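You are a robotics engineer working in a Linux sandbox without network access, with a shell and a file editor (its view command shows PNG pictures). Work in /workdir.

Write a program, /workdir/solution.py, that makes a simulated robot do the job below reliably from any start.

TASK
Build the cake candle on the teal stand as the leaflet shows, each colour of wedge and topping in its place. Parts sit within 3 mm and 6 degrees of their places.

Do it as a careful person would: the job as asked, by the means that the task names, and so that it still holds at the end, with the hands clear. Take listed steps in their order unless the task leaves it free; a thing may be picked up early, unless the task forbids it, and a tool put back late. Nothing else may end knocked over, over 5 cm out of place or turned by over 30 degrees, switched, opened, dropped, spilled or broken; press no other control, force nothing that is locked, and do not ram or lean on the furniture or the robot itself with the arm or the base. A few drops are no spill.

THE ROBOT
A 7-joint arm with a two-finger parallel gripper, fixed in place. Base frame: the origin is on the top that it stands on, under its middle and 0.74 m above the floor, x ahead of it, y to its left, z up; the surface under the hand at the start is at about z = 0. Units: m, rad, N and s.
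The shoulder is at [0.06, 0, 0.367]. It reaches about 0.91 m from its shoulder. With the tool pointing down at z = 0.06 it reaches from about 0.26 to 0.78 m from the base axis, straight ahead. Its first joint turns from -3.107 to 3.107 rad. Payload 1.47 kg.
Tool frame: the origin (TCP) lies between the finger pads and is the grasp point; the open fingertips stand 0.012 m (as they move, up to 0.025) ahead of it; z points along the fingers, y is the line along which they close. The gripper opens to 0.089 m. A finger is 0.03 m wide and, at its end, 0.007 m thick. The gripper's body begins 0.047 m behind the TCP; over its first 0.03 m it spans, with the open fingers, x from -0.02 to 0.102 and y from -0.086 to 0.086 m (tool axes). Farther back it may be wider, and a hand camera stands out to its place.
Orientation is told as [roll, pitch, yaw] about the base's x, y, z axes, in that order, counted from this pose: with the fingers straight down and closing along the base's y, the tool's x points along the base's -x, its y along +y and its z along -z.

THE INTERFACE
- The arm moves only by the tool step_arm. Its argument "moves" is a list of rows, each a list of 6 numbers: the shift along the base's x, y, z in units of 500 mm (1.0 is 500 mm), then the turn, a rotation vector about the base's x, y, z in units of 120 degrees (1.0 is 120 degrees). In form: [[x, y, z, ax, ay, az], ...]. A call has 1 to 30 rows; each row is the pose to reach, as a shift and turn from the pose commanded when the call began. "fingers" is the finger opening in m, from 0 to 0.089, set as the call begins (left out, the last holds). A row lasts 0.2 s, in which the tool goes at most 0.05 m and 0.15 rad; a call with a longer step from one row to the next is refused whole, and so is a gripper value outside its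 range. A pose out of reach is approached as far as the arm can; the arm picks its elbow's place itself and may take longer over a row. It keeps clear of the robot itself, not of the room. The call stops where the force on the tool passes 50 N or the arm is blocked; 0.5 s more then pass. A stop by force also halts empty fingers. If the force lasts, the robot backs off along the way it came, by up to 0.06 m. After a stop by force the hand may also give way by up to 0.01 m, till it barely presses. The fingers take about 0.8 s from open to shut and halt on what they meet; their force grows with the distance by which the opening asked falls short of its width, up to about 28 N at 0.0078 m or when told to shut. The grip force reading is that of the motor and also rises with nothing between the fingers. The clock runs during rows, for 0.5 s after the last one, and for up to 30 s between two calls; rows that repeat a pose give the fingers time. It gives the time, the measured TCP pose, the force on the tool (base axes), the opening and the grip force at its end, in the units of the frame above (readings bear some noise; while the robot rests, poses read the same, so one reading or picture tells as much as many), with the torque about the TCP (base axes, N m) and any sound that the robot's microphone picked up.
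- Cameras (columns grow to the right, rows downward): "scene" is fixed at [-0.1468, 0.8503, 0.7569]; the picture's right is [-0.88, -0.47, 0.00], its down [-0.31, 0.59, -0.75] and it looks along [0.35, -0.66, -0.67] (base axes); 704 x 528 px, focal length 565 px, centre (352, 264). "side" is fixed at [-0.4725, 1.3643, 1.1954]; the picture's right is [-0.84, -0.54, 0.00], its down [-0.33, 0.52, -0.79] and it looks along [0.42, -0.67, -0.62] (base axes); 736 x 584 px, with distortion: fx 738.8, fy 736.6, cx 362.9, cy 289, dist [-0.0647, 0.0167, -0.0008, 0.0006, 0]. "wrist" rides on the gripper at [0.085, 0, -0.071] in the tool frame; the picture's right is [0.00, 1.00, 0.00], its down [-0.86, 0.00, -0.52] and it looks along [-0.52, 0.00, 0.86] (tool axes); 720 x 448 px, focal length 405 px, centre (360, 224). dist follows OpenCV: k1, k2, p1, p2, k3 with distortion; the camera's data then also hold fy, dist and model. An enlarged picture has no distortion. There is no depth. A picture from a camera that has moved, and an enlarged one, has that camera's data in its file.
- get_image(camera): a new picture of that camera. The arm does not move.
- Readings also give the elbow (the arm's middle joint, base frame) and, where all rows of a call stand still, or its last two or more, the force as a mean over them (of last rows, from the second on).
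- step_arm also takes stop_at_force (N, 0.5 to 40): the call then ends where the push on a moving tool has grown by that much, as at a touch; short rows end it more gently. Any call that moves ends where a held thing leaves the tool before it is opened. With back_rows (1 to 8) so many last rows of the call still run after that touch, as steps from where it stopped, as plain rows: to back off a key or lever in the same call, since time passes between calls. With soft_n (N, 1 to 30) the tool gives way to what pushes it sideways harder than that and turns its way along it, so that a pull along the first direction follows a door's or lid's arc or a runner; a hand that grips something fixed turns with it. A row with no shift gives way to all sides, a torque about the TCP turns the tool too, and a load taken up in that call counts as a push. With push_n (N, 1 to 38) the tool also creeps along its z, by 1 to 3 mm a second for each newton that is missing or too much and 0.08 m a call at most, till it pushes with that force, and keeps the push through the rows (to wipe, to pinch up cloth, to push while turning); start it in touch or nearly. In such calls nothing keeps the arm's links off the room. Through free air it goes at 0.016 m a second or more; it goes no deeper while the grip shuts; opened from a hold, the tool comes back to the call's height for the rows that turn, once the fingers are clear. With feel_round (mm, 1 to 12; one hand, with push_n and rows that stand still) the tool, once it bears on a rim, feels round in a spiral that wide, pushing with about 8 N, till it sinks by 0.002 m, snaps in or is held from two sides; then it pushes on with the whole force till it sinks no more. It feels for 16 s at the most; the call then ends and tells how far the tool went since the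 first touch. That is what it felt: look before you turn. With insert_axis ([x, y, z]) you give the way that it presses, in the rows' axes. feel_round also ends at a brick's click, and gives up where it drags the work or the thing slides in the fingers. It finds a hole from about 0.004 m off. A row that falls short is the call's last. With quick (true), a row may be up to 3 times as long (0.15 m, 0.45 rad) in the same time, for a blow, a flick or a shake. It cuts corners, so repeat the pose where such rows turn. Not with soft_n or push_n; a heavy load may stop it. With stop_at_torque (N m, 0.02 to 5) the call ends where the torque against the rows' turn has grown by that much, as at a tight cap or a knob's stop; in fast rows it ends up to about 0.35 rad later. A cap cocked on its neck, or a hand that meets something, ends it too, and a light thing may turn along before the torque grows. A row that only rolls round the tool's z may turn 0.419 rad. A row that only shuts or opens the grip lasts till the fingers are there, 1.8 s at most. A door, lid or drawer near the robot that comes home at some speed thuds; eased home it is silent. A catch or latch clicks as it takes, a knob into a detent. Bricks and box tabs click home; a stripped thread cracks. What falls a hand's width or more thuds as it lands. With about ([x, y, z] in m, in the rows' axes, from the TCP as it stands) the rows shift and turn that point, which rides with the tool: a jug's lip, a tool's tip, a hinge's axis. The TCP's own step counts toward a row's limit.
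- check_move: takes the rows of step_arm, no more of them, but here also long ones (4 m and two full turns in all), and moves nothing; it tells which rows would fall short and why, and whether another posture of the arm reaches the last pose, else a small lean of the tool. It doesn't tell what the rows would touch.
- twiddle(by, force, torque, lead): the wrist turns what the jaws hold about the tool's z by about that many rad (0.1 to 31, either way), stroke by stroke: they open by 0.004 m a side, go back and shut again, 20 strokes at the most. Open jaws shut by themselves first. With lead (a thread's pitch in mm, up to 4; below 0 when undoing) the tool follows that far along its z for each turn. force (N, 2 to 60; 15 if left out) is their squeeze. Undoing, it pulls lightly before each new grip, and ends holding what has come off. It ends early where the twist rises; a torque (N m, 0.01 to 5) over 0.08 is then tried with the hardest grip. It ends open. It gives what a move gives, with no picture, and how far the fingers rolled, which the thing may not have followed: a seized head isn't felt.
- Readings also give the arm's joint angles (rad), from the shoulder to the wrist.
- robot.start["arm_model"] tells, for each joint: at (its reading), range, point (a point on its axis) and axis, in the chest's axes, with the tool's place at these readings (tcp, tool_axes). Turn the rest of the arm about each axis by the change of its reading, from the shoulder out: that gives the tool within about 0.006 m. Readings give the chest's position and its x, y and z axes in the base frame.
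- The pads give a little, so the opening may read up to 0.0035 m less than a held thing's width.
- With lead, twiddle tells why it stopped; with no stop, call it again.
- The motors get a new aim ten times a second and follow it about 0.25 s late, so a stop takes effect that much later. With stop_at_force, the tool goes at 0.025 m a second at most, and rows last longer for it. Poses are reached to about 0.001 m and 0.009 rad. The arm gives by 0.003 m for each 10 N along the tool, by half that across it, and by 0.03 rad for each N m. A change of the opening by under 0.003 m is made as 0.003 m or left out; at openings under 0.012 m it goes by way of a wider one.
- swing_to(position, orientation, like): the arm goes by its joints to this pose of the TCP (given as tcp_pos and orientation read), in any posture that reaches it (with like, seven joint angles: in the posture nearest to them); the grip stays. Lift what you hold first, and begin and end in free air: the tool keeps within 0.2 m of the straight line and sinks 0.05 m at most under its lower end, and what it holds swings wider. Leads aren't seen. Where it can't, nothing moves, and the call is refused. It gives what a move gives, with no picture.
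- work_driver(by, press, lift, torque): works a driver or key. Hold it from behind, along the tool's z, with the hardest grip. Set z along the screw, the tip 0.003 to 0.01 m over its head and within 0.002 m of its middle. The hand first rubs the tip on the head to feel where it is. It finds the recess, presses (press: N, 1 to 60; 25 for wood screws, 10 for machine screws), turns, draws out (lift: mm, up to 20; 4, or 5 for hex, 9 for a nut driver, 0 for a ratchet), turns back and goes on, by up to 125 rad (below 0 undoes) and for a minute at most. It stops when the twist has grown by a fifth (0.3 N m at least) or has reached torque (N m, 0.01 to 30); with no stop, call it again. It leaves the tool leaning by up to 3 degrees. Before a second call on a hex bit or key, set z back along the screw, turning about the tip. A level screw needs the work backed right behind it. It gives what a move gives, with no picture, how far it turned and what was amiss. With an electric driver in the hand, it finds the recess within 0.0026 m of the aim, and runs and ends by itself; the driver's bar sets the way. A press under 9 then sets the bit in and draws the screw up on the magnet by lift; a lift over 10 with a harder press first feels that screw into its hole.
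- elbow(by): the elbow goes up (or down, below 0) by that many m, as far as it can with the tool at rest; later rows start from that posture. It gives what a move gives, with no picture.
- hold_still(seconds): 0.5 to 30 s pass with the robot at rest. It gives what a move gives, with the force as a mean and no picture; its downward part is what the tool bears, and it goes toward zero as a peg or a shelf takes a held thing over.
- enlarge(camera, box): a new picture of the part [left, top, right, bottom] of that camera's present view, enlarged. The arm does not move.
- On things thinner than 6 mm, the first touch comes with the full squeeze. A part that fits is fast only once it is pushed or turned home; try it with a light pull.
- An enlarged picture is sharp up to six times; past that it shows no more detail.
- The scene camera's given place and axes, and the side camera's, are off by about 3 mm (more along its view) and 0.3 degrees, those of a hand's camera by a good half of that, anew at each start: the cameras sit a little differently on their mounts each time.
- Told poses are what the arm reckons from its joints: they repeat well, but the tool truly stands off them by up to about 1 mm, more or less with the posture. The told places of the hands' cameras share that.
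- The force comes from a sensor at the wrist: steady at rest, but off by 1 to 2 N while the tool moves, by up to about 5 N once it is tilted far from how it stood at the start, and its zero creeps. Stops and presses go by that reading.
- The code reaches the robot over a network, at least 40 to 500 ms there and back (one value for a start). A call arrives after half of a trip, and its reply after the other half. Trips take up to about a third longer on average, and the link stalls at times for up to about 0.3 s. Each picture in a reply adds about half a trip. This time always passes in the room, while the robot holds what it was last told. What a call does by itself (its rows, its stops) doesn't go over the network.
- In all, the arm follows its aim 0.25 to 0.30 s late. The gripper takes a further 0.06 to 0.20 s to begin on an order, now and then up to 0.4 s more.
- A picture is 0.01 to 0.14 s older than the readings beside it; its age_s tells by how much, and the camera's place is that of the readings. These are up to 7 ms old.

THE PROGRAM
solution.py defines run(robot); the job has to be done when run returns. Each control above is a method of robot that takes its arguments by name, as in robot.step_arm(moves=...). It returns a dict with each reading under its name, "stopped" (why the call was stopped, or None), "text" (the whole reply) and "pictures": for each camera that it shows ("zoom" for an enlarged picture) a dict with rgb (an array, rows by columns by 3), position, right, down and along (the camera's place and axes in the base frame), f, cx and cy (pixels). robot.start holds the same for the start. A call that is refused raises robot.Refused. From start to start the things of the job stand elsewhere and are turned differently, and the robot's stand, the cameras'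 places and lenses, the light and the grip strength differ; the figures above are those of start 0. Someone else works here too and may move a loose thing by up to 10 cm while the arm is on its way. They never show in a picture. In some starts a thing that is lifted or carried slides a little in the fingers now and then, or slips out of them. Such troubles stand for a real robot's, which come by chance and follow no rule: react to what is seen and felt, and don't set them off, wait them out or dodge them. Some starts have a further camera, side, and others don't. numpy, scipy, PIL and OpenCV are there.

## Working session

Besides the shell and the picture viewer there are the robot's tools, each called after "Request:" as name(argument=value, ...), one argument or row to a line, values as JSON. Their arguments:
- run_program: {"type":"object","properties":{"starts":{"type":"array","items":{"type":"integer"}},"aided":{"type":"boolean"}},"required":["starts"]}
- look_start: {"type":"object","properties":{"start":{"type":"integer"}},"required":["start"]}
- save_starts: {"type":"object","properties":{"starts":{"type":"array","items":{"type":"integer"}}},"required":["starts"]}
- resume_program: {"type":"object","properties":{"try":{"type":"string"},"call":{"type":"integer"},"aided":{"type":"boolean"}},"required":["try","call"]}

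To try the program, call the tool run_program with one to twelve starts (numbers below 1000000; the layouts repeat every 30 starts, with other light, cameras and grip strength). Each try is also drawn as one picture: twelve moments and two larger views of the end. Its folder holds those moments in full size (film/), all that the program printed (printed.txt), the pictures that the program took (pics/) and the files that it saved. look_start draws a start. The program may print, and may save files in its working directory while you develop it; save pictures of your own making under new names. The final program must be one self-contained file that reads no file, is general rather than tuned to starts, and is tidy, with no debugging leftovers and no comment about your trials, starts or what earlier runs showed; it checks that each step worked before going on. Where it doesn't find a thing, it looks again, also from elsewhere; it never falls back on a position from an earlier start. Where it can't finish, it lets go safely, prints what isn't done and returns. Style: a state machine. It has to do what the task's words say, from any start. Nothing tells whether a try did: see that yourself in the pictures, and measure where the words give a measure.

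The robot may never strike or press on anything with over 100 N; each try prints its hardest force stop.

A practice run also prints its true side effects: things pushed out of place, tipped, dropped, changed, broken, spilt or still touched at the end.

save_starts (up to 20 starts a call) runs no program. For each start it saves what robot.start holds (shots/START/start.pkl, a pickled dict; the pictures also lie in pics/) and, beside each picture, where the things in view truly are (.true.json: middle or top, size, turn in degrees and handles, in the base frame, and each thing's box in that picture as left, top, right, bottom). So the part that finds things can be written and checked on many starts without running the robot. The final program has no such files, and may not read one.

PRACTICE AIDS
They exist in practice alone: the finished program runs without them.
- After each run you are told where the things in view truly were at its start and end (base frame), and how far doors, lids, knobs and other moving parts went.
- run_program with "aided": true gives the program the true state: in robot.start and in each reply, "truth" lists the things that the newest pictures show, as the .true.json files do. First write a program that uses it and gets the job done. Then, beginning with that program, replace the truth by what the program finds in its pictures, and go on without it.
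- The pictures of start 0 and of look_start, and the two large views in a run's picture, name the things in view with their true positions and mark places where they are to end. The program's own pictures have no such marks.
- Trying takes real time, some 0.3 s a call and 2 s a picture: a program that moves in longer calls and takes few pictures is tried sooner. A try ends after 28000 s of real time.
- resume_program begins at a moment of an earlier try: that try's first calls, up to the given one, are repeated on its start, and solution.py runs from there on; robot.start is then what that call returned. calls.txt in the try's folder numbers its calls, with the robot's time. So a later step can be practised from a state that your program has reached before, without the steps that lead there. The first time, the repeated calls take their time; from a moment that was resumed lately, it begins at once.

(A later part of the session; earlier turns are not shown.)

```bash
cd /workdir && cat src/m3_view.py
```

```text
# ---------------------------------------------------------------- pictures

# Each colour is a line from lit to shaded in (log R/G, log G/B, log G), counted
# from the colour of the table in the same picture, with its spread about that line.
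SHADES = {
    "wood": (0.030, [(-0.03, -0.06, 0.3), (0, 0, 0), (0.05, 0.12, -0.5), (0.08, 0.17, -1.2),
                     (0, 0, -1.2), (0, 0, 0)]),
    "rack": (0.025, [(0.06, 0.02, 0.15), (0.15, 0.19, -0.55), (0.2, 0.24, -1.1)]),
    "white": (0.035, [(-0.14, -0.3, 0.5), (-0.09, -0.19, 0.2), (-0.04, -0.11, -0.4),
                      (-0.11, -0.25, -0.6), (-0.11, -0.25, 0.1)]),
    "black": (0.055, [(-0.15, -0.33, -0.8), (-0.08, -0.2, -1.6), (0, -0.15, -3)]),
    "brown": (0.040, [(-0.02, -0.28, -0.3), (0.2, -0.12, -1.15), (0.27, -0.02, -1.7)]),
    "pink": (0.060, [(0.2, -0.42, 0.2), (0.42, -0.5, -0.3), (0.45, -0.3, -0.9)]),
    "yellow": (0.045, [(-0.03, 0.22, 0.35), (0.03, 0.66, 0.1), (0.09, 0.75, -0.6)]),
    "red": (0.120, [(0.75, -0.15, -0.8), (1.25, -0.3, -1.5), (1.0, 0, -2.3)]),
    "blue": (0.070, [(-0.12, -0.62, -0.5), (-0.28, -0.88, -0.9), (-0.15, -0.65, -1.8)]),
    "purple": (0.050, [(0.02, -0.6, 0.1), (0.12, -0.73, -0.3), (0.16, -0.62, -1.1)]),
    "teal": (0.045, [(-0.25, -0.28, 0.5), (-0.32, -0.26, 0.1), (-0.34, -0.2, -1.0)]),
}
COLOURS = list(SHADES) + ["other"]
SHADE_LOW = np.array([-0.8, -1.3, -3.0])
SHADE_STEP = np.array([0.0125, 0.0125, 0.1])
SHADE_CELLS = np.array([192, 192, 40])


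@functools.cache
def colour_table():
    """The number of the nearest colour for each cell of the colour space."""
    scale = np.array([1, 0.75, 0.2], np.float32)
    cells = (np.indices(SHADE_CELLS).reshape(3, -1).T + 0.5) * SHADE_STEP + SHADE_LOW
    cells = cells.astype(np.float32) * scale
    least = np.full(len(cells), 5.0, np.float32)
    table = np.full(len(cells), COLOURS.index("other"), np.uint8)
    for number, (spread, line) in enumerate(SHADES.values()):
        for start, end in itertools.pairwise(np.array(line, np.float32) * scale):
            share = np.clip((cells - start) @ (end - start) / norm(end - start) ** 2, 0, 1)
            distance = norm(cells - start - share[:, None] * (end - start)) / spread
            table[distance < least] = number
            least = np.minimum(least, distance)
    return table.reshape(SHADE_CELLS)


def label_colours(rgb):
    """The number of the colour of each pixel."""
    smooth = cv2.GaussianBlur(rgb.astype(np.float32), (0, 0), 0.8)
    red, green, blue = np.moveaxis(np.log(smooth + 4), 2, 0)
    shades = np.dstack([red - green, green - blue, green])
    some = shades[::4, ::4].reshape(-1, 3)
    wooden = np.all((some > (0.03, 0.2, 4.0)) & (some < (0.3, 0.58, 5.5)), 1)
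    shades -= np.median(some[wooden], 0) if wooden.sum() > 200 else (0.15, 0.32, 5.0)
    clipped = smooth[..., 0] > 247
    shades[clipped, 0] = np.maximum(shades[clipped, 0], np.minimum(shades[clipped, 1] / 2, 0))
    cell = np.clip(((shades - SHADE_LOW) / SHADE_STEP).astype(int), 0, SHADE_CELLS - 1)
    return colour_table()[cell[..., 0], cell[..., 1], cell[..., 2]]


class View:
    """A picture of the wrist camera, with the colour of each pixel."""

    def __init__(self, picture, mount, tool, opening):
        self.tool, self.fingers = tool, fingers_at(tool, opening)
        axes = np.array([picture[name] for name in ("right", "down", "along")]).T
        self.told = pose(picture["position"], turn(turn_vector(axes)))
        self.camera = self.told @ mount
        self.focal = picture["f"]
        self.centre = np.array([picture["cx"], picture["cy"]]) - 0.5
        self.rgb = np.ascontiguousarray(picture["rgb"])
        self.size = np.array(self.rgb.shape[1::-1])
        self.labels = label_colours(self.rgb)
        self.shielded = self.paint(self.fingers, 3) | self.paint(links_at(tool, opening), 6)

    @property
    def eye(self):
        return self.camera[:3, 3]

    def mask(self, *colours):
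        return np.isin(self.labels, [COLOURS.index(c) for c in colours]).astype(np.uint8)

    def depth(self, points):
        return np.maximum((points - self.eye) @ self.camera[:3, 2], 5 * MM)

    def project(self, points):
        across = (points - self.eye) @ self.camera[:3, :2]
        return self.centre + self.focal * across / self.depth(points)[..., None]

    def on_level(self, pixels, height):
        """Where the rays through pixels meet a level."""
        rays = (pixels - self.centre) / self.focal @ self.camera[:3, :2].T + self.camera[:3, 2]
        return self.eye + rays * (height - self.eye[2]) / np.minimum(rays[..., 2:], -0.05)

    def pick(self, image, pixels):
        cell = np.clip(np.rint(pixels), 0, self.size - 1).astype(int)
        return image[cell[..., 1], cell[..., 0]]

    def frames(self, pixels, border=3):
        return np.all((pixels > border) & (pixels < self.size - 1 - border), -1)

    def shows(self, pixels):
        """Whether pixels are in the picture and not on the hand."""
        return self.frames(pixels) & (self.pick(self.shielded, pixels) == 0)

    def hides(self, things, points):
        return screened(self.eye, things, points)

    def polygon(self, corners):
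        """The corners that bound a convex piece in the picture, in order, and their pixels."""
        pixels = self.project(corners)
        order = cv2.convexHull(pixels.astype(np.float32), returnPoints=False)[:, 0]
        return corners[order], pixels[order]

    def outline(self, frame, pieces, count):
        """Points along the joint outline of convex pieces, their pixels and outward normals."""
        polygons = [self.polygon(place(frame, piece)) for piece in pieces]
        sides = [np.roll(pixels, -1, 0) - pixels for _, pixels in polygons]
        normals = [unit(side[:, ::-1] * (1, -1)) for side in sides]
        step = max(sum(norm(side).sum() for side in sides) / count, 1.0)
        found = []
        for k, (corners, _) in enumerate(polygons):
            ends = np.r_[0, np.cumsum(norm(sides[k]))]
            along = np.interp(np.arange(step / 2, ends[-1], step), ends, np.arange(len(ends)))
            side = along.astype(int)
            points = corners[side] + (along - side)[:, None] * (
                np.roll(corners, -1, 0) - corners)[side]
            pixels = self.project(points)
            free = np.ones(len(points), bool)
            for other, (_, bounds) in enumerate(polygons):
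                if other != k:
                    free &= (pixels @ normals[other].T
                             - np.sum(bounds * normals[other], 1)).max(1) > 0.7
            found.append((points[free], pixels[free], normals[k][side][free]))
        return [np.concatenate(column) for column in zip(*found)]

    def paint(self, things, margin):
        """A mask of the pixels that the things cover."""
        image = np.zeros(self.labels.shape, np.uint8)
        for thing in things:
            for solid in thing.kind.solids:
                pixels = self.polygon(place(thing.frame, solid))[1]
                cv2.fillConvexPoly(image, np.clip(pixels, -3e4, 3e4).round().astype(np.int32), 1)
        return cv2.dilate(image, np.ones((2 * margin + 1,) * 2))


# ---------------------------------------------------------------- fitting shapes to pictures

ARM_ERROR = 0.7 * MM        # how far two views may disagree
SHAPE_ERROR = 0.3 * MM      # how far an outline may lie from its model's
# How many degrees a part may pitch, roll and spin between the pads.
LOOSENESS = {"wedge": (3.5, 0.3, 0.5), "candle": (2.5, 0.3, 0.5), "topping": (1, 2, 2),
             "flower": (2, 0.3, 8)}


def match(kind, frame, views, others=(), shifts=np.zeros((1, 3)), slack=1.5 * MM):
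    """For each shift of a frame and each view: the share of the outline that is in sight,
    and how much more of the kind's colour lies just inside it than just outside."""
    middle = place(frame, kind.middle)
    sights, scores = np.zeros((2, len(shifts), len(views)))
    for k, view in enumerate(views):
        gap = max(slack * view.focal / view.depth(middle), 1.5)
        moves = (view.project(middle + shifts) - view.project(middle))[:, None]
        shares = []
        for pieces, side in ((kind.painted, -1), (kind.solids, 1)):
            points, pixels, normals = view.outline(frame, pieces, 60)
            samples = pixels + side * gap * normals + moves
            seen = view.shows(samples) & ~view.hides(others, points)
            if side > 0:
                alike = [other for other in others if other.kind.colour == kind.colour]
                seen &= ~view.hides(alike, view.on_level(pixels + gap * normals, 0))
            coloured = view.pick(view.labels, samples) == COLOURS.index(kind.colour)
            shares.append((coloured & seen).sum(1) / (seen.sum(1) + 1))
            if side < 0:
                sights[:, k] = seen.sum(1) / max(len(points), 1)
        scores[:, k] = shares[0] - shares[1]
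    return sights, scores


def agreement(sights, scores):
    """One score for all views, which is lower where little was in sight."""
    return np.sum(sights * scores, -1) / np.maximum(sights.sum(-1) + 0.05, 0.7)


def best_match(kind, frames, views, others, shifts, **options):
    """The shifted frame that agrees best with the views, and its score."""
    scores = np.array([agreement(*match(kind, frame, views, others, shifts, **options))
                       for frame in frames])
    best = np.argmax(scores.max(1))
    plateau = scores[best] > scores[best].max() - 0.02
    return shifted(frames[best], shifts[plateau].mean(0)), scores[best].max()


def features(thing, view):
    """Where a thing should show edges: points, their pixels, the edges' normals in the
    picture, and which of them are on its outline."""
    kind, rotation = thing.kind, thing.frame[:3, :3]
    found = [view.outline(thing.frame, kind.painted, 160)]
    if (view.eye - thing.middle) @ rotation[:, 2] > 0:
        found += [view.outline(thing.frame, [hole], 20) for hole in kind.holes]
    if kind.lines is not None and view.depth(thing.middle) < 0.2:
        points = place(thing.frame, kind.lines[:, 0])
        facing = np.sum(unit(view.eye - points) * (kind.lines[:, 2] @ rotation.T), 1) > 0.25
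        pixels = view.project(points)
        along = unit(view.project(points + MM * kind.lines[:, 1] @ rotation.T) - pixels)
        found.append((points[facing], pixels[facing], along[facing, ::-1] * (1, -1)))
    points, pixels, normals = (np.concatenate(column) for column in zip(*found))
    return points, pixels, normals, np.arange(len(points)) < len(found[0][0])


def edges(thing, view, others, reach):
    """Colour edges near a thing's features: the points, how many pixels each moves across
    its edge for a shift in space and for a swelling, how far off the edge is and how clear."""
    points, pixels, normals, outer = features(thing, view)
    seen = view.frames(pixels, 6) if thing in view.fingers else view.shows(pixels)
    seen &= ~view.hides(others, points)
    if seen.sum() < 8:
        return np.zeros((0, 3)), np.zeros((0, 3)), np.zeros(0), np.zeros(0), np.zeros(0)
    points, pixels, normals, outer = points[seen], pixels[seen], normals[seen], outer[seen]
    offsets = span(reach + 1.5, 0.5)
    samples = pixels[:, None] + offsets[:, None] * normals[:, None]
    beside = normals[:, None, ::-1] * (1, -1)
    profile = sum(cv2.remap(view.rgb, (samples + k * beside).astype(np.float32), None,
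                            cv2.INTER_LINEAR).astype(float) for k in (-1, 0, 1)) / 3
    change = profile[:, 4:] - profile[:, :-4]
    contrast = norm(change - 0.6 * change.mean(2, keepdims=True))
    offsets = offsets[2:-2]
    peaks = (contrast[:, 1:-1] >= contrast[:, :-2]) & (contrast[:, 1:-1] > contrast[:, 2:])
    merit = peaks * np.sqrt(contrast[:, 1:-1]) * np.exp(-0.5 * (offsets[1:-1] / reach) ** 2)
    rows, peak = np.arange(len(points)), merit.argmax(1) + 1
    before, top, after = (contrast[rows, peak + k] for k in (-1, 0, 1))
    offset = offsets[peak] + 0.25 * np.clip(
        (after - before) / np.maximum(2 * top - before - after, 1e-6), -1, 1)
    clear = np.clip((top - 4) / 12, 0, 1) * (merit.max(1) > 0)
    outward = np.sum(normals * (pixels - view.centre), 1, keepdims=True)
    slopes = np.hstack([view.focal * normals, -outward]) @ view.camera[:3, :3].T
    depth = view.depth(points)
    return points, slopes / depth[:, None], outer * view.focal / depth, offset, clear


def robust_step(slopes, offsets, weights, so_far):
    """Least squares that heeds outliers little, for unknowns of unit spread."""
    step, trust = np.zeros(len(so_far)), weights
    for spread in (1.5, 1.0, 0.7, 0.7):
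        trust = weights / (1 + ((offsets - slopes @ step) / spread) ** 2)
        weighted = slopes.T * trust
        step = np.linalg.solve(weighted @ slopes + np.eye(len(step)), weighted @ offsets - so_far)
    return step, trust


def freedom(shifts=(), turns=()):
    """The motions a fit may make, each as long as it is likely."""
    return np.array([np.r_[s, 0, 0, 0] for s in shifts] + [np.r_[0, 0, 0, t] for t in turns]).T


def refine(things, views, others, motions):
    """Moves things as one body onto the edges in the views, above all the first; tells what
    share of their features found an edge."""
    starts, centre = [thing.frame for thing in things], things[0].middle
    amounts = np.zeros(motions.shape[1])
    for reach in (4, 3, 2.5, 2.5):
        found, errors = [], []
        for view, thing in itertools.product(views, things):
            points, slopes, swells, offsets, clear = edges(
                thing, view, [t for t in (*others, *things) if t is not thing], reach)
            found.append((np.hstack([slopes, np.cross(points - things[0].middle, slopes)]),
                          offsets, clear))
            errors.append(np.c_[ARM_ERROR * (view is not views[0]) * slopes, SHAPE_ERROR * swells])
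        slopes, offsets, clear = (np.concatenate(column) for column in zip(*found))
        step, trust = robust_step(np.hstack([slopes @ motions, block_diag(*errors)]), offsets,
                                  0.3 * clear, np.r_[amounts, np.zeros(4 * len(errors))])
        amounts += step[:len(amounts)]
        for thing, start in zip(things, starts):
            thing.frame = twist(start, centre, motions @ amounts)
    return trust.sum() / 0.3 / max(len(trust), 30)


def refine_best(things, views, others, motions, starts):
    """Like refine, but begun after each of several motions; keeps the fit that comes out best."""
    fits = []
    for start in starts:
        copies = [Thing(t.kind, twist(t.frame, things[0].middle, start)) for t in things]
        quality = refine(copies, views, others, motions)
        fits.append((quality - 15 * norm(start[:3]) - 0.04 * start[3:].any(), quality, copies))
    _, quality, copies = max(fits, key=lambda fit: fit[0])
    for thing, copy in zip(things, copies):
        thing.frame = copy.frame
    return quality


def fit_held(part, view):
    """Finds how a part has slid and turned between the pads; tells how well it then fits."""
    closing = view.tool[:3, 1]
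    level = unit(np.cross(closing, EZ))
    up = np.cross(level, closing)
    pitch, roll, spin = LOOSENESS[part.kind.family]
    motions = freedom((0.9 * MM * level, 1.2 * MM * up, 0.3 * MM * closing),
                      (pitch * DEG * closing, roll * DEG * level, spin * DEG * up))
    turns = [np.zeros(3)] + [way * 2 * spread * DEG * axis for way in (1, -1)
                             for spread, axis in ((pitch, closing), (spin, up)) if spread > 2]
    starts = [np.r_[(aside * level - sink * up) * MM, twirl] for aside, sink, twirl
              in itertools.product((0, 1.8, -1.8), (0, 2.5, -2.5, 5, 7.5), turns)]
    return refine_best([part], [view], view.fingers, motions, starts)


def calibrate(views):
    """How the camera truly sits on the hand, from the outline of the fingers in the views."""
    spreads = np.array([1.5] * 3 + [2] * 3) * MM
    amounts = np.zeros(6)
    for reach in (10, 6, 4, 3, 2):
        blocks = []
        for view, finger in ((view, finger) for view in views for finger in view.fingers):
            points, slopes, _, offsets, clear = edges(finger, view, (), reach)
            clear *= place(np.linalg.inv(finger.frame), points)[:, 2] > -0.03
            moved = np.hstack([slopes @ view.told[:3, :3],
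                               np.cross(points - view.eye, slopes) @ view.told[:3, :3]])
            blocks.append((-moved * spreads, offsets, 0.1 * clear))
        amounts += robust_step(*(np.concatenate(column) for column in zip(*blocks)), amounts)[0]
        mount = twist(np.eye(4), np.zeros(3), amounts * spreads)
        for view in views:
            view.camera = view.told @ mount
    return mount
```

```bash
cd /workdir && cat src/m4_find.py
```

```text
# ---------------------------------------------------------------- finding things

ON_TABLE = freedom((5 * MM * EX, 5 * MM * EY), (0.1 * EZ,))
UNEVEN = freedom((MM * EZ,), (0.12 * EX, 0.12 * EY))
BARE = ("wood", "rack")
BASE_AXIS = np.array([0.06, 0, 0])
REACH = 0.93


def square(reach, step):
    return grid(span(reach, step), span(reach, step), [0])


def colour_share(views, points, colours):
    """In how many views each point has one of the colours, and in how many it is in sight."""
    hits = sights = 0
    for view in views:
        pixels = view.project(points)
        shown = view.shows(pixels)
        hits, sights = hits + shown * view.pick(view.mask(*colours), pixels), sights + shown
    return hits.astype(int), sights


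def best_views(views, point, count=4):
    showing = [view for view in views if view.shows(view.project(point))]
    return sorted(showing, key=lambda view: norm(view.eye - point))[:count]


def spots(kind, views, known, base):
    """Middles of patches of a kind's colour and about its size, on the table or on a base,
    apart from known things."""
    painted = np.vstack(kind.painted)
    height, half = painted[:, 2].mean(), np.ptp(painted[:, :2], axis=0).min() / 2
    if base:
        height, known = height + base.deck, [t for t in known if t.kind.colour == kind.colour]
    found = []
    for view in views:
        mask = view.mask(kind.colour) & ~view.paint(known, 1)
        contours = cv2.findContours(mask, cv2.RETR_EXTERNAL, cv2.CHAIN_APPROX_SIMPLE)[0]
        cv2.drawContours(mask, contours, -1, 1, -1)
        inner = cv2.GaussianBlur(cv2.distanceTransform(mask, cv2.DIST_L2, 5), (0, 0), 1.5)
        rows, columns = np.nonzero((inner >= cv2.dilate(inner, np.ones((9, 9)))) & (inner > 1.5))
        points = view.on_level(np.c_[columns, rows], height)
        size = (inner[rows, columns] + 1) * view.depth(points) / view.focal / half
        within = base.covers(points, 8 * MM) if base else norm(points - BASE_AXIS) < REACH
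        found += [(abs(s - 1), p) for s, p in zip(size[within], points[within]) if 0.4 < s < 1.5]
    kept = []
    for _, point in sorted(found, key=lambda entry: entry[0]):
        if all(norm(point - other) > 0.7 * half for other in kept):
            kept.append(point)
    return kept


def base_under(things, point):
    """The highest of the things on which something at a point may lie; None for the table."""
    return max((t for t in things if t.deck and t.deck < point[2] and t.covers(point, 3 * MM)),
               key=lambda thing: thing.deck, default=None)


def rest_frames(kind, spot, base):
    """The ways a thing may stand or lie at a spot, on the table or on a base."""
    yaws = np.arange(0, 360 / kind.turns, 10) * DEG if kind.turns else [0]
    rotations = [turn(yaw * EZ) for yaw in yaws]
    if kind.family == "topping":
        rotations += [turn(yaw * EZ) @ turn(rest) for rest in kind.rests for yaw in circle(20)]
    frames = [kind.resting(spot, rotation, base.deck if base else 0) for rotation in rotations]
    for socket in base.sockets if base and kind.waist else ():
        if norm((socket - spot)[:2]) < 22 * MM:
            frames = [kind.nested(socket, np.eye(3)), *frames] + [
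                kind.nested(socket, turn(yaw * EZ) @ turn(tilt))
                for tilt in tilts(47, 70, 95, 120) for yaw in circle(12)] + [
                kind.nested(socket, turn(180 * DEG * EY))]
    return frames


def beside(things, spot):
    """The things that are near enough to a spot, or high enough, to hide it."""
    return [t for t in things
            if norm((t.middle - spot)[:2]) < t.kind.radius + 3 * t.middle[2] + 0.05]


def locate(kind, spot, views, others, reach, base=None, guess=None):
    """The thing near a spot that fits the views best, above all the first; its score, and its
    lead over the best that lies otherwise.  Without a guess, it is sought less thoroughly."""
    others = beside(others, spot)
    frames = ([] if guess is None else [guess]) + rest_frames(kind, spot, base)
    shifts = square(reach, reach / 6)
    scores = np.array([agreement(*match(kind, frame, views, others, shifts)) for frame in frames])
    favours = np.zeros(len(frames))
    favours[0] = 0.1 * (guess is not None and base is not None and tilt_of(guess) < 10 * DEG)
    tried, fits = [], []
    for k in np.argsort(-scores.max(1) - favours, kind="stable"):
        thing = Thing(kind, shifted(frames[k], shifts[scores[k] > scores[k].max() - 0.02].mean(0)))
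        if not all(thing.differs(other) for other in tried):
            continue
        tried.append(Thing(kind, thing.frame))
        motions = ON_TABLE
        if base and (kind.family == "wedge" or not thing.upright):
            motions = np.hstack([ON_TABLE, UNEVEN * (0.4 if thing.upright else 1)])
        quality = refine([thing], views, others, motions)
        sights, close = match(kind, thing.frame, views, others, square(1.2 * MM, 0.4 * MM), 1.1 * MM)
        fits.append(((quality + agreement(sights.max(0), close.max(0))) / 2 + favours[k], thing))
        if len(fits) == (1 if guess is None or kind.family != "topping" else 8):
            break
    merit, best = max(fits, key=lambda fit: fit[0])
    lead = min((merit - other for other, thing in fits if thing.differs(best)), default=1)
    return best, agreement(*match(kind, best.frame, views, others))[0], lead


def stands_on_table(kind, spot, views):
    """Whether there is bare table round a spot, as there isn't round a printed figure."""
    ring = spot * (1, 1, 0) + np.array([(kind.radius + 12 * MM) * heading(a) for a in circle(24)])
    hits, sights = colour_share(views, ring, BARE)
    return hits.sum() > 0.3 * sights.sum()


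def find(kind, views, known, count, bases=()):
    """The likeliest few things of a kind on the table or the bases, apart from known ones."""
    found = []
    for base in (None, *bases):
        for spot in spots(kind, views, known, base):
            near = best_views(views, spot)
            if not near or not (base or stands_on_table(kind, spot, views)) or any(
                    norm(thing.middle - spot) < kind.radius / 2 for _, thing in found):
                continue
            thing, score, _ = locate(kind, spot, near, known, max(10 * MM, kind.radius / 3), base)
            if score > 0.5 and not any(other.holds(thing.middle) for other in known):
                found.append((score - 0.15 * bool(base), thing))
    kept = []
    for _, thing in sorted(found, key=lambda entry: -entry[0]):
        if all(norm(np.cross(unit(thing.middle - views[0].eye), other.middle - thing.middle))
               > 0.6 * kind.radius for other in kept):
            kept.append(thing)
    return kept[:count]


def find_leaflet(views, stand):
    """The leaflet behind the stand: paper along its margins, bare table before its foot."""
    left, top_left, right, top_right = LEAFLET_FACE + np.array(
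        [(8, 4, 8), (8, 0, 0), (-8, 4, 8), (-8, 0, 0)]) * MM
    paper = np.vstack([np.linspace(left, right, 12), np.linspace(left, top_left, 7)[1:5],
                       np.linspace(right, top_right, 7)[1:5]])
    table = np.vstack([grid(span(200, 50), [-10], [0]),
                       grid([-245, -222, 222, 245], [5, 25], [0])]) * MM

    def best(frames):
        shares = []
        for points, colours in ((paper, ("white",)), (table, BARE)):
            hits, sights = colour_share(views, place(frames, points), colours)
            shares.append(np.where(sights > 0, hits / np.maximum(sights, 1), 0.5).mean(1))
        scores = shares[0] * shares[1]
        return frames[scores.argmax()], scores.max()

    turned = np.array([flat_pose(*stand.middle[:2], 0, yaw) for yaw in circle(90)])
    shifts = np.array([pose(s) for s in grid(span(0.14, 0.02), np.arange(0.1, 0.34, 0.012), [0])])
    frame = best((turned[:, None] @ shifts).reshape(-1, 4, 4))[0]
    frame, score = best(frame @ np.array([flat_pose(x, y, 0, yaw) for x, y, yaw in grid(
        span(0.02, 0.004), span(0.012, 0.003), span(4 * DEG, DEG))]))
    if score < 0.7:
        return None
    leaflet = Thing(LEAFLET, frame)
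    for _ in range(3):
        refine([leaflet], views, (), ON_TABLE)
    return leaflet


def find_rack(views, known):
    """The wooden bar that lies among the parts, by its row of dark holes."""
    pitch, height = RACK_HOLES[1, 0] - RACK_HOLES[0, 0], RACK_HOLES[0, 2] - 2 * MM
    frames, darks = [], []
    for view in views:
        light = np.log(cv2.GaussianBlur(view.rgb[..., 1], (0, 0), 0.8).astype(np.float32) + 4)
        dark = cv2.morphologyEx(light, cv2.MORPH_BLACKHAT, np.ones((15, 15))) > 0.3
        _, patches, sizes, pixels = cv2.connectedComponentsWithStats(dark.astype(np.uint8))
        dots = view.on_level(pixels, height)
        widths = sizes[:, 2:4] * view.depth(dots)[:, None] / view.focal
        round_ = (widths.min(1) > 4 * MM) & (widths.max(1) < 16 * MM)
        darks.append(cv2.dilate(round_[patches].astype(np.uint8), np.ones((3, 3))))
        for first, second in itertools.combinations(dots[round_], 2):
            steps = round(norm(second - first) / pitch)
            if 2 <= steps <= 5 and abs(norm(second - first) - steps * pitch) < 3 * MM:
                frames += [flat_pose(*first[:2], 0, bearing(second - first)) @ pose(-x * EX)
                           for x in RACK_HOLES[:6 - steps, 0]]
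    if not frames:
        return None
    holes = place(np.array(frames), RACK_HOLES - 2 * MM * EZ)
    hits = sights = 0
    for view, dark in zip(views, darks):
        pixels = view.project(holes)
        hits += view.shows(pixels) * view.pick(dark, pixels)
        sights += view.shows(pixels)
    scores = (hits / (sights + 0.3)).mean(1) * (hits > 0).mean(1)
    D("rack score", np.sort(scores)[::-1][[0, len(scores) // 10]])  #D
    if scores.max() < 0.5:
        return None
    rack = Thing(RACK, frames[scores.argmax()])
    refine([rack], best_views(views, rack.middle), known, ON_TABLE / 4)
    return rack


def rib_bearing(stand, views):
    """The direction of one of the stand's six ribs, which show as dark lines."""
    angles = circle(720)
    polar = grid(angles, np.arange(32, 68) * MM)
    points = stand.frame[:3, 3] + np.c_[polar[:, 1] * np.cos(polar[:, 0]),
                                        polar[:, 1] * np.sin(polar[:, 0]),
                                        np.full(len(polar), STAND_FLOOR + MM)]
    wave = 0
    for view in views:
        pixels = view.project(points)
        light = np.log(view.pick(view.rgb, pixels)[:, 1] + 4.0).reshape(len(angles), -1)
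        whole = view.shows(pixels).reshape(len(angles), -1).all(1)
        light = np.median(light, 1)
        dark = np.maximum(ndimage.median_filter(light, 41, mode="wrap") - light, 0) * whole
        sixths = (dark.reshape(6, -1) * np.exp(6j * angles[:120])).sum(1)
        pairs = unit(np.c_[sixths.real, sixths.imag]) @ (1, 1j) * np.sqrt(
            np.minimum(abs(sixths), np.roll(abs(sixths), 3)))
        wave += pairs.sum() / view.depth(stand.middle) ** 2
    return np.angle(wave) / 6


class Clutter:
    """The table, and the space over it that looks taken up by things outside the kit."""

    def __init__(self):
        ticks = span(0.96, 12 * MM)
        self.shape = (len(ticks), len(ticks))
        self.cells = grid(ticks, ticks, [0])
        heights = np.r_[20:140:12, 140:300:20] * MM
        self.points = self.cells[:, None] + heights[:, None] * EZ
        self.hits, self.sights = np.zeros((2, len(self.cells)))
        self.taken, self.clear = np.zeros((2, *self.points.shape[:2]), bool)
        self.bare = np.zeros((0, 3))
        self.sides = np.array([[0, 0, 1.0]])

    def over_table(self, points, margin):
        return outside(self.sides, points) < -margin

    def find_table(self, view, things):
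        hits, sights = colour_share([view], self.cells, ("wood",))
        self.hits += hits
        self.sights += sights * (view.pick(view.paint(things, 2), view.project(self.cells)) == 0)
        patches, count = ndimage.label(ndimage.binary_opening(
            (self.hits > 0.6 * self.sights).reshape(self.shape), np.ones((4, 4))))
        if count:
            sizes = np.bincount(patches.ravel())
            sizes[0] = 0
            self.bare = self.cells[sizes[patches.ravel()] > 0.2 * sizes.max()]
            self.sides = footprint(self.bare)

    def carve(self, view, low, tall):
        """Take in a view, given the known things that one can and can't see over."""
        blind = view.paint(tall, 6) | view.shielded
        strange = 1 - (view.paint(low, 5) | view.mask("wood") | blind)
        strange = cv2.dilate(cv2.morphologyEx(strange, cv2.MORPH_OPEN, np.ones((7, 7))),
                             np.ones((7, 7)))
        rows, levels = np.nonzero(~self.clear & self.over_table(self.cells, 0)[:, None])
        pixels = view.project(self.points[rows, levels])
        seen = view.frames(pixels) & (view.depth(self.points[rows, levels]) > 0.06)
        odd = view.pick(strange, pixels) > 0
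        self.clear[rows, levels] = seen & ~odd & (view.pick(blind, pixels) == 0)
        rows, levels, pixels = rows[seen & odd], levels[seen & odd], pixels[seen & odd]
        self.taken[rows, levels] |= self.over_table(view.on_level(pixels, 0), 0.015)

    def foreign(self, things):
        """Points that fill the clutter, which stands on the table and not on known things."""
        filled = self.taken & ~self.clear
        filled[:, 3:] = False
        for level in range(1, filled.shape[1]):
            filled[:, level] |= filled[:, level - 1] & ~self.clear[:, level]
        points = self.points[filled]
        points = points[self.over_table(points, 0.015)]
        for thing in things:
            points = points[outside(footprint(place(thing.frame, thing.kind.corners)), points)
                            > 15 * MM]
        return points
```

```bash
cd /workdir && cat src/m5_plan.py
```

```text
# ---------------------------------------------------------------- keeping clear

MAST = np.array([-0.1, 0.17])
ROOMY = 15 * MM
TIGHTEST = 0.3 * MM
RAISED_POSTURE = np.array([0, -0.25, 0, 2.05, 0, 1.35, 0])

# Balls that fill one finger, from the middle of its tip's inner edge, and the hand's body,
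# from the TCP: places in millimetres and a radius.  The body's have a margin built in.
FINGER_BALLS = (
    (np.vstack([grid(span(12, 4), [3.7], [-4.3, -8]),
                grid([-12, 12], [3.7], np.arange(-12, -37, -4))]), 3.7),
    (grid([-3, 3], [7.3], np.arange(-15, -40, -6)), 6.5))
BODY_BALLS = (
    (np.vstack([grid([4], [-30, -10, 10, 30], [-69]), [(92, 0, -82), (62, 0, -100)],
                grid([-36], [-12, 12], [-96])]), 25),
    (grid([0], [-17, 17], [-100, -125, -150]), 41),
    (grid([0], [0], [-175, -205, -235]), 55))


def hand_balls(openings):
    """Groups of balls that fill the hand at each opening, in the tool's frame."""
    openings = np.asarray(openings, float)[:, None, None]
    pad = openings / 2 * EY + fingertip(openings) * EZ
    knuckle = (42 * MM + 0.36 * openings) * EY - (38 * MM + 0.08 * openings) * EZ
    heel = pad + 9 * MM * EY - 42 * MM * EZ
    links = np.concatenate([heel, (2 * heel + knuckle) / 3, (heel + 2 * knuckle) / 3, knuckle,
                            knuckle - 16 * MM * EZ, knuckle - 32 * MM * EZ], 1)
    one_side = [(pad + places * MM, radius * MM) for places, radius in FINGER_BALLS]
    groups = [(np.concatenate([places, places * (1, -1, 1)], 1), radius)
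              for places, radius in one_side + [(links, 13 * MM)]]
    return groups + [(places * MM, radius * MM) for places, radius in BODY_BALLS]


class Obstacles:
    """How much room the hand, the arm and a carried part have among the things."""

    def __init__(self, kinematics, things, foreign, sides, floor, shunned):
        """The hand has to stay within the sides of a footprint and over a floor."""
        self.kinematics, self.things, self.shunned = kinematics, things, shunned
        self.sides, self.floor = sides, floor
        self.tree = KDTree(np.vstack([place(t.frame, t.kind.cloud) for t in things] + [foreign]),
                           balanced_tree=False, compact_nodes=False)

    def gaps(self, centres, radius):
        gaps = self.tree.query(centres, eps=0.02, distance_upper_bound=radius + ROOMY)[0] - radius
        lowest = centres[..., 2].min(-1) - radius - self.floor
        return np.minimum.reduce([gaps.min(-1), lowest + np.clip(lowest - MM, -MM, 3 * MM),
                                  -outside(self.sides, centres).max(-1) - radius,
                                  np.full(len(centres), ROOMY)])

    def hand_room(self, tools, openings):
        return np.min([self.gaps(tools[:, None, :3, 3] + places @ np.swapaxes(
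            tools[:, :3, :3], 1, 2), radius) for places, radius in hand_balls(
                np.broadcast_to(openings, len(tools)))], 0)

    def arm_room(self, joints):
        points = self.kinematics.forward(joints)[1]
        shares = np.linspace(0, 1, 7)[:, None]
        upper, forearm = (points[:, None, k] * (1 - shares) + points[:, None, k + 2] * shares
                          for k in (1, 3))
        return np.minimum(self.gaps(np.concatenate([forearm, points[:, None, 6]], 1), 70 * MM),
                          norm(upper[..., :2] - MAST).min(1) - 105 * MM)

    def visit(self, tools, ways, openings):
        """Room for going straight from the end of each way to its pose, at the narrow and
        the wide opening there; and the postures at the ways' ends."""
        room = self.hand_room(tools, openings[0])
        for tool in self.shunned:
            room[(norm(tools[:, :3, 3] - tool[:3, 3]) < 20 * MM)
                 & (np.sum(tools[:, :3, :3] * tool[:3, :3], (1, 2)) > 2.9)] = -1
        joints = np.zeros((len(tools), 7))
        for share in (0, 0.1, 0.25, 0.45, 0.7, 1):
            fit = np.flatnonzero(room > TIGHTEST)
            if not len(fit):
                break
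            poses = shifted(tools[fit], share * ways[fit])
            room[fit] = np.minimum(room[fit], self.hand_room(poses, openings[1][fit]))
            if share in (0, 1):
                joints[fit], good = self.kinematics.solve(poses, joints[fit] if share else None)
                room[fit] = np.where(good, np.minimum(room[fit], self.arm_room(joints[fit])), -1)
        return room, joints

    def swing_is_clear(self, start, end, opening, load):
        """Whether the arm can go by its joints between two postures."""
        steps = int(np.abs(end - start).max() / 0.03) + 5
        joints = np.linspace(start, end, steps)
        tools = self.kinematics.forward(joints)[0]
        room = np.minimum(self.hand_room(tools, opening), self.arm_room(joints))
        if load is not None:
            room = np.minimum(room, self.gaps(place(tools, load), 0))
        places = tools[:, :3, 3]
        needed = np.minimum(room[0] + 0.03 * norm(places - places[0]),
                            room[-1] + 0.03 * norm(places - places[-1])) - 3 * MM
        sinks = places[:, 2].min() < min(places[0, 2], places[-1, 2]) - 0.04
        return not sinks and np.all(room >= np.minimum(needed, 12 * MM))

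    def retreats(self, joints):
        """Postures that take the hand farther and farther up and away from a posture."""
        tool = self.kinematics.forward(joints[None])[0]
        lifted, good = self.kinematics.solve(
            np.vstack([shifted(tool, height * EZ) for height in (0.05, 0.12)]), [joints] * 2)
        ways = [[], *([stop] for stop in lifted[good])]
        for share in (0.3, 0.6, 1):
            raised = joints + share * (RAISED_POSTURE - joints) * (0, 1, 1, 1, 1, 1, 0)
            ways += [[raised], [*lifted[good][-1:], raised]]
        return ways

    def route(self, start, end, opening, load):
        """Postures by which the arm gets to a posture, rising no more than it must."""
        @functools.cache
        def clear(first, second):
            return self.swing_is_clear(np.array(first), np.array(second), opening, load)

        ways = itertools.product(enumerate(self.retreats(start)), enumerate(self.retreats(end)))
        for (_, out), (_, back) in sorted(ways, key=lambda way: way[0][0] + way[1][0]):
            legs = list(itertools.pairwise([start, *out, *back[::-1], end]))
            if all(clear(tuple(a), tuple(b)) for a, b in legs):
                return [stop for a, b in legs for stop in np.linspace(
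                    a, b, int(np.max(np.abs(b - a) / (1.1, 1, 1, 1, 1.6, 1.6, 7))) + 2)[1:]]
        return None


def crowding(room):
    """The cost of working with so little room."""
    return np.where(room > TIGHTEST, (np.maximum(6 * MM - room, 0) / (3 * MM)) ** 2, np.inf)


def effort(joints, present):
    """The cost of a posture: far to go, or near the ends of the wrist's range."""
    return (0.1 * norm(joints - present) + 0.3 * np.maximum(np.abs(joints[:, 4]) - 1.2, 0)
            + 2 * np.maximum(np.abs(joints[:, 6]) - 2.6, 0))


# ---------------------------------------------------------------- planning a transfer

PICK_HOVER = 65 * MM
RELEASE_GAP = 9 * MM


@dataclass
class Goal:
    """Where a part may rest, in the frame of a base; from how high above it is brought there,
    at what cost, and how far it drops when it is let go."""
    base: Thing
    seat: np.ndarray
    hover: float
    cost: float = 0.0
    drop: float = 0.0

    @property
    def frame(self):
        return shifted(self.base.frame @ self.seat, self.drop * EZ)


@dataclass
class Transfer:
    """How to take a part: the tool's frame in the part's, and the way out from there."""
    grasp: np.ndarray
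    width: float
    opening: float
    way: np.ndarray
    joints: np.ndarray
    goal: Goal
    cost: float


def pinches(part):
    """Where two flat pads can hold a part: middle and axis in its frame, width and cost."""
    kind, up = part.kind, part.frame[2, :3]
    level = [unit(np.cross(up, np.cross(heading(a), up))) for a in circle(24)]
    if kind.family == "wedge":
        found = [((0.25, 0, 30), EX, 48, 0), ((0.25, 0, 35.5), EX, 48, 0.7)]
        for side in (1, -1):
            found.append(((2.2, -8 * side, 28), heading(119.5 * side * DEG), 57.4, 1))
        if not part.upright:
            found = [((0.25, 0, 20), EX, 48, 0), ((5, 0, 20), EZ, 40, 0)]
    elif kind.family == "flower":
        found = [((0, 0, 7), heading(a), 35, 0) for a in circle(12)[:6]]
    else:
        height, width = kind.waist or (60 if part.upright else 40, 42)
        axes = level[:12] if part.upright else [unit(np.cross(up, EZ))]
        if kind.name == "blueberry" and not part.upright:
            axes = [turn(a * up) @ axes[0] for a in span(75 * DEG, 15 * DEG)]
        found = [((0, 0, height), axis, width, 2 * abs(axis[2])) for axis in axes]
    return [(np.array(middle) * MM, way * axis, width * MM, cost)
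            for middle, axis, width, cost in found if abs(axis @ up) < 0.5 for way in (1, -1)]


def grasps(part):
    """Ways to hold a part: tool frames in the part's frame, widths and costs."""
    depths = {"wedge": ((10, 0), (4.5, 0.6)), "candle": ((10, 0),), "flower": ((4, 0),),
              "topping": ((7.5, 0), (6, 0.2), (4.5, 0.9))}[part.kind.family]
    leans = np.array([0, 10, 20, 32, 45, 60]) * DEG
    options = [(way * lean, across * MM, depth * MM,
                cost + (lean / (30 * DEG)) ** 2 + 0.6 * (across / 6) ** 2)
               for lean in leans for way in ((1, -1) if lean else (1,))
               for across in (0, -5, 5, -10, 10) for depth, cost in depths]
    lean, across, depth, costs = np.array(options).T
    found = []
    for middle, axis, width, cost in pinches(part):
        down = unit(np.cross(axis, np.cross(axis, part.frame[2, :3])))
        frames = np.tile(np.eye(4), (len(options), 1, 1))
        frames[:, :3, :3] = np.c_[np.cross(axis, down), axis, down] @ turn(lean[:, None] * EY)
        frames[:, :3, 3] = (middle - across[:, None] * frames[:, :3, 0]
                            - (fingertip(width) - depth)[:, None] * frames[:, :3, 2])
        corners = place(np.linalg.inv(frames), part.kind.corners)
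        on_pad = (np.abs(corners[..., 0]) < 16 * MM) & (corners[..., 2] < fingertip(width))
        fits = ~np.any(on_pad & (np.abs(corners[..., 1]) > width / 2 + MM)
                       | (corners[..., 2] < -42 * MM), 1)
        found.append((frames[fits], np.full(fits.sum(), width), costs[fits] + cost))
    return [np.concatenate(column) for column in zip(*found)] if found else [np.zeros(0)] * 3


def distinct(rows):
    """The first of each group of like rows, and each row's group."""
    _, firsts, groups = np.unique(np.round(rows, 4) + 0.0, axis=0, return_index=True,
                                  return_inverse=True)
    return firsts, groups.ravel()


def pick_costs(obstacles, part, tools, widths, present):
    """For tool poses on a part: the cost, opening, way out and posture of the best visit."""
    best = (np.full(len(tools), np.inf), np.zeros(len(tools)), np.zeros((len(tools), 3)),
            np.zeros((len(tools), 7)))
    corners = place(part.frame, part.kind.corners)
    overhangs = [t for t in obstacles.things if t.kind.family in ("stand", "robot")
                 and KDTree(t.kind.cloud[::5, :2]).query(
                     place(np.linalg.inv(t.frame), part.middle)[:2])[0] < 0.08]
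    for slanted, gap, extra in ((0, 16, 0), (0, 7, 1), (1, 16, 0.5), (1, 7, 1.5)):
        rows = np.flatnonzero(best[0] > extra + 0.5)
        if slanted and corners[:, 2].min() > 3 * MM or not len(rows):
            continue
        ways = PICK_HOVER * (-tools[rows, :3, 2] if slanted else np.tile(EZ, (len(rows), 1)))
        openings = widths[rows] + gap * MM
        room, joints = obstacles.visit(tools[rows], ways, (widths[rows], openings))
        costs = extra + crowding(room) + effort(joints, present)
        firsts, groups = distinct(ways)
        swept = corners + np.multiply.outer(ways[firsts], (0.12, 0.2, 0.3, 0.45, 0.7, 1)
                                            ).swapaxes(1, 2)[:, :, None]
        caught = np.any([t.holds(swept).any((1, 2)) for t in overhangs]
                        + [np.zeros(len(firsts), bool)], 0)
        better = (costs < best[0][rows]) & ~caught[groups]
        for column, values in zip(best, (costs, openings, ways, joints)):
            column[rows[better]] = values[better]
    return best


def set_down_costs(obstacles, tools, hovers, widths, known):
    """The cost of visiting tool poses at goals; `known` keeps the ones worked out so far."""
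    keys = [row.tobytes() for row in np.round(
        np.c_[tools[:, :3].reshape(-1, 12), hovers, widths], 4) + 0.0]
    rows = np.array(list({key: k for k, key in enumerate(keys) if key not in known}.values()))
    if len(rows):
        room, joints = obstacles.visit(tools[rows], hovers[rows, None] * EZ,
                                       (widths[rows], widths[rows] + RELEASE_GAP))
        known.update(zip([keys[k] for k in rows], crowding(room) + effort(joints, joints)))
    return np.array([known[key] for key in keys])


def lean_costs(frames, goals):
    """For each grasp and goal: the goal's cost and that of the tool's lean there."""
    ups = np.array([goal.frame[2, :3] for goal in goals])
    leans = np.arccos(np.clip(-frames[:, :3, 2] @ ups.T, -1, 1))
    return np.where(leans < 88 * DEG, (leans / (45 * DEG)) ** 2 + [g.cost for g in goals], np.inf)


def best_goal(obstacles, grasp, width, goals):
    """The cheapest goal for a part that is already held, or None."""
    costs = lean_costs(grasp[None], goals)[0] + set_down_costs(
        obstacles, np.array([goal.frame for goal in goals]) @ grasp,
        np.array([goal.hover for goal in goals]), np.full(len(goals), width), {})
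    return goals[costs.argmin()] if np.isfinite(costs).any() else None


def plan_transfer(obstacles, part, goals, present):
    """The cheapest way to take a part and set it down at one of the goals, or None."""
    frames, widths, costs = grasps(part)
    if not len(frames) or not goals:
        return None
    goal_frames = np.array([goal.frame for goal in goals])
    hovers = np.array([goal.hover for goal in goals])
    floors = costs[:, None] + lean_costs(frames, goals)
    order = np.argsort(floors.min(1), kind="stable")[:np.isfinite(floors.min(1)).sum()]
    best, least, known = None, np.inf, {}
    for rows in (order[chunk] for chunk in chunks(len(order), 120)):
        if 1.5 * floors[rows[0]].min() + 0.8 > least:
            break
        picks, openings, ways, joints = pick_costs(obstacles, part, part.frame @ frames[rows],
                                                   widths[rows], present)
        sums = floors[rows] + picks[:, None]
        pairs = np.argsort(sums, None)[:min(np.isfinite(sums).sum(), 3000)]
        for chunk in chunks(len(pairs), 300):
            pick, goal = np.unravel_index(pairs[chunk], sums.shape)
            if sums[pick[0], goal[0]] + 0.3 > least:
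                break
            totals = sums[pick, goal] + set_down_costs(
                obstacles, goal_frames[goal] @ frames[rows[pick]], hovers[goal],
                widths[rows[pick]], known)
            k = totals.argmin()
            if totals[k] < least:
                least = totals[k]
                best = Transfer(frames[rows[pick[k]]], widths[rows[pick[k]]], openings[pick[k]],
                                ways[pick[k]], joints[pick[k]], goals[goal[k]], least)
    return best


def camera_tools(targets, directions, distance, rolls=12):
    """Tool poses that show each target above the fingers, from each direction."""
    tools = []
    for target, direction in itertools.product(targets, directions):
        across = unit(np.cross(direction, EX + 0.01 * EY))
        camera = pose(target + distance * direction,
                      np.c_[across, np.cross(across, direction), -direction])
        tools += [camera @ pose(rotation=turn(roll * EZ) @ turn(-7 * DEG * EX))
                  for roll in circle(rolls)]
    return np.array(tools) @ np.linalg.inv(CAMERA)


def coverage(tools, points, things):
    """For each tool pose and point: how well its camera shows the point, from 0 to 1."""
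    cameras = tools @ CAMERA
    right, down, depth = np.moveaxis(place(np.linalg.inv(cameras), points), -1, 0)
    firsts, groups = distinct(cameras[:, :3, 3])
    hidden = np.array([screened(eye, things, points) for eye in cameras[firsts, :3, 3]])
    inside = (np.abs(right) < 0.8 * depth) & (down > -0.5 * depth) & (down < 0.35 * depth)
    return (inside & ~hidden[groups]) / (1 + (np.hypot(depth, right) / 0.7) ** 6)


def leaning(lean, bearings):
    """Directions that lean so far from straight up."""
    return [np.cos(lean) * EZ + np.sin(lean) * heading(b) for b in bearings]
```

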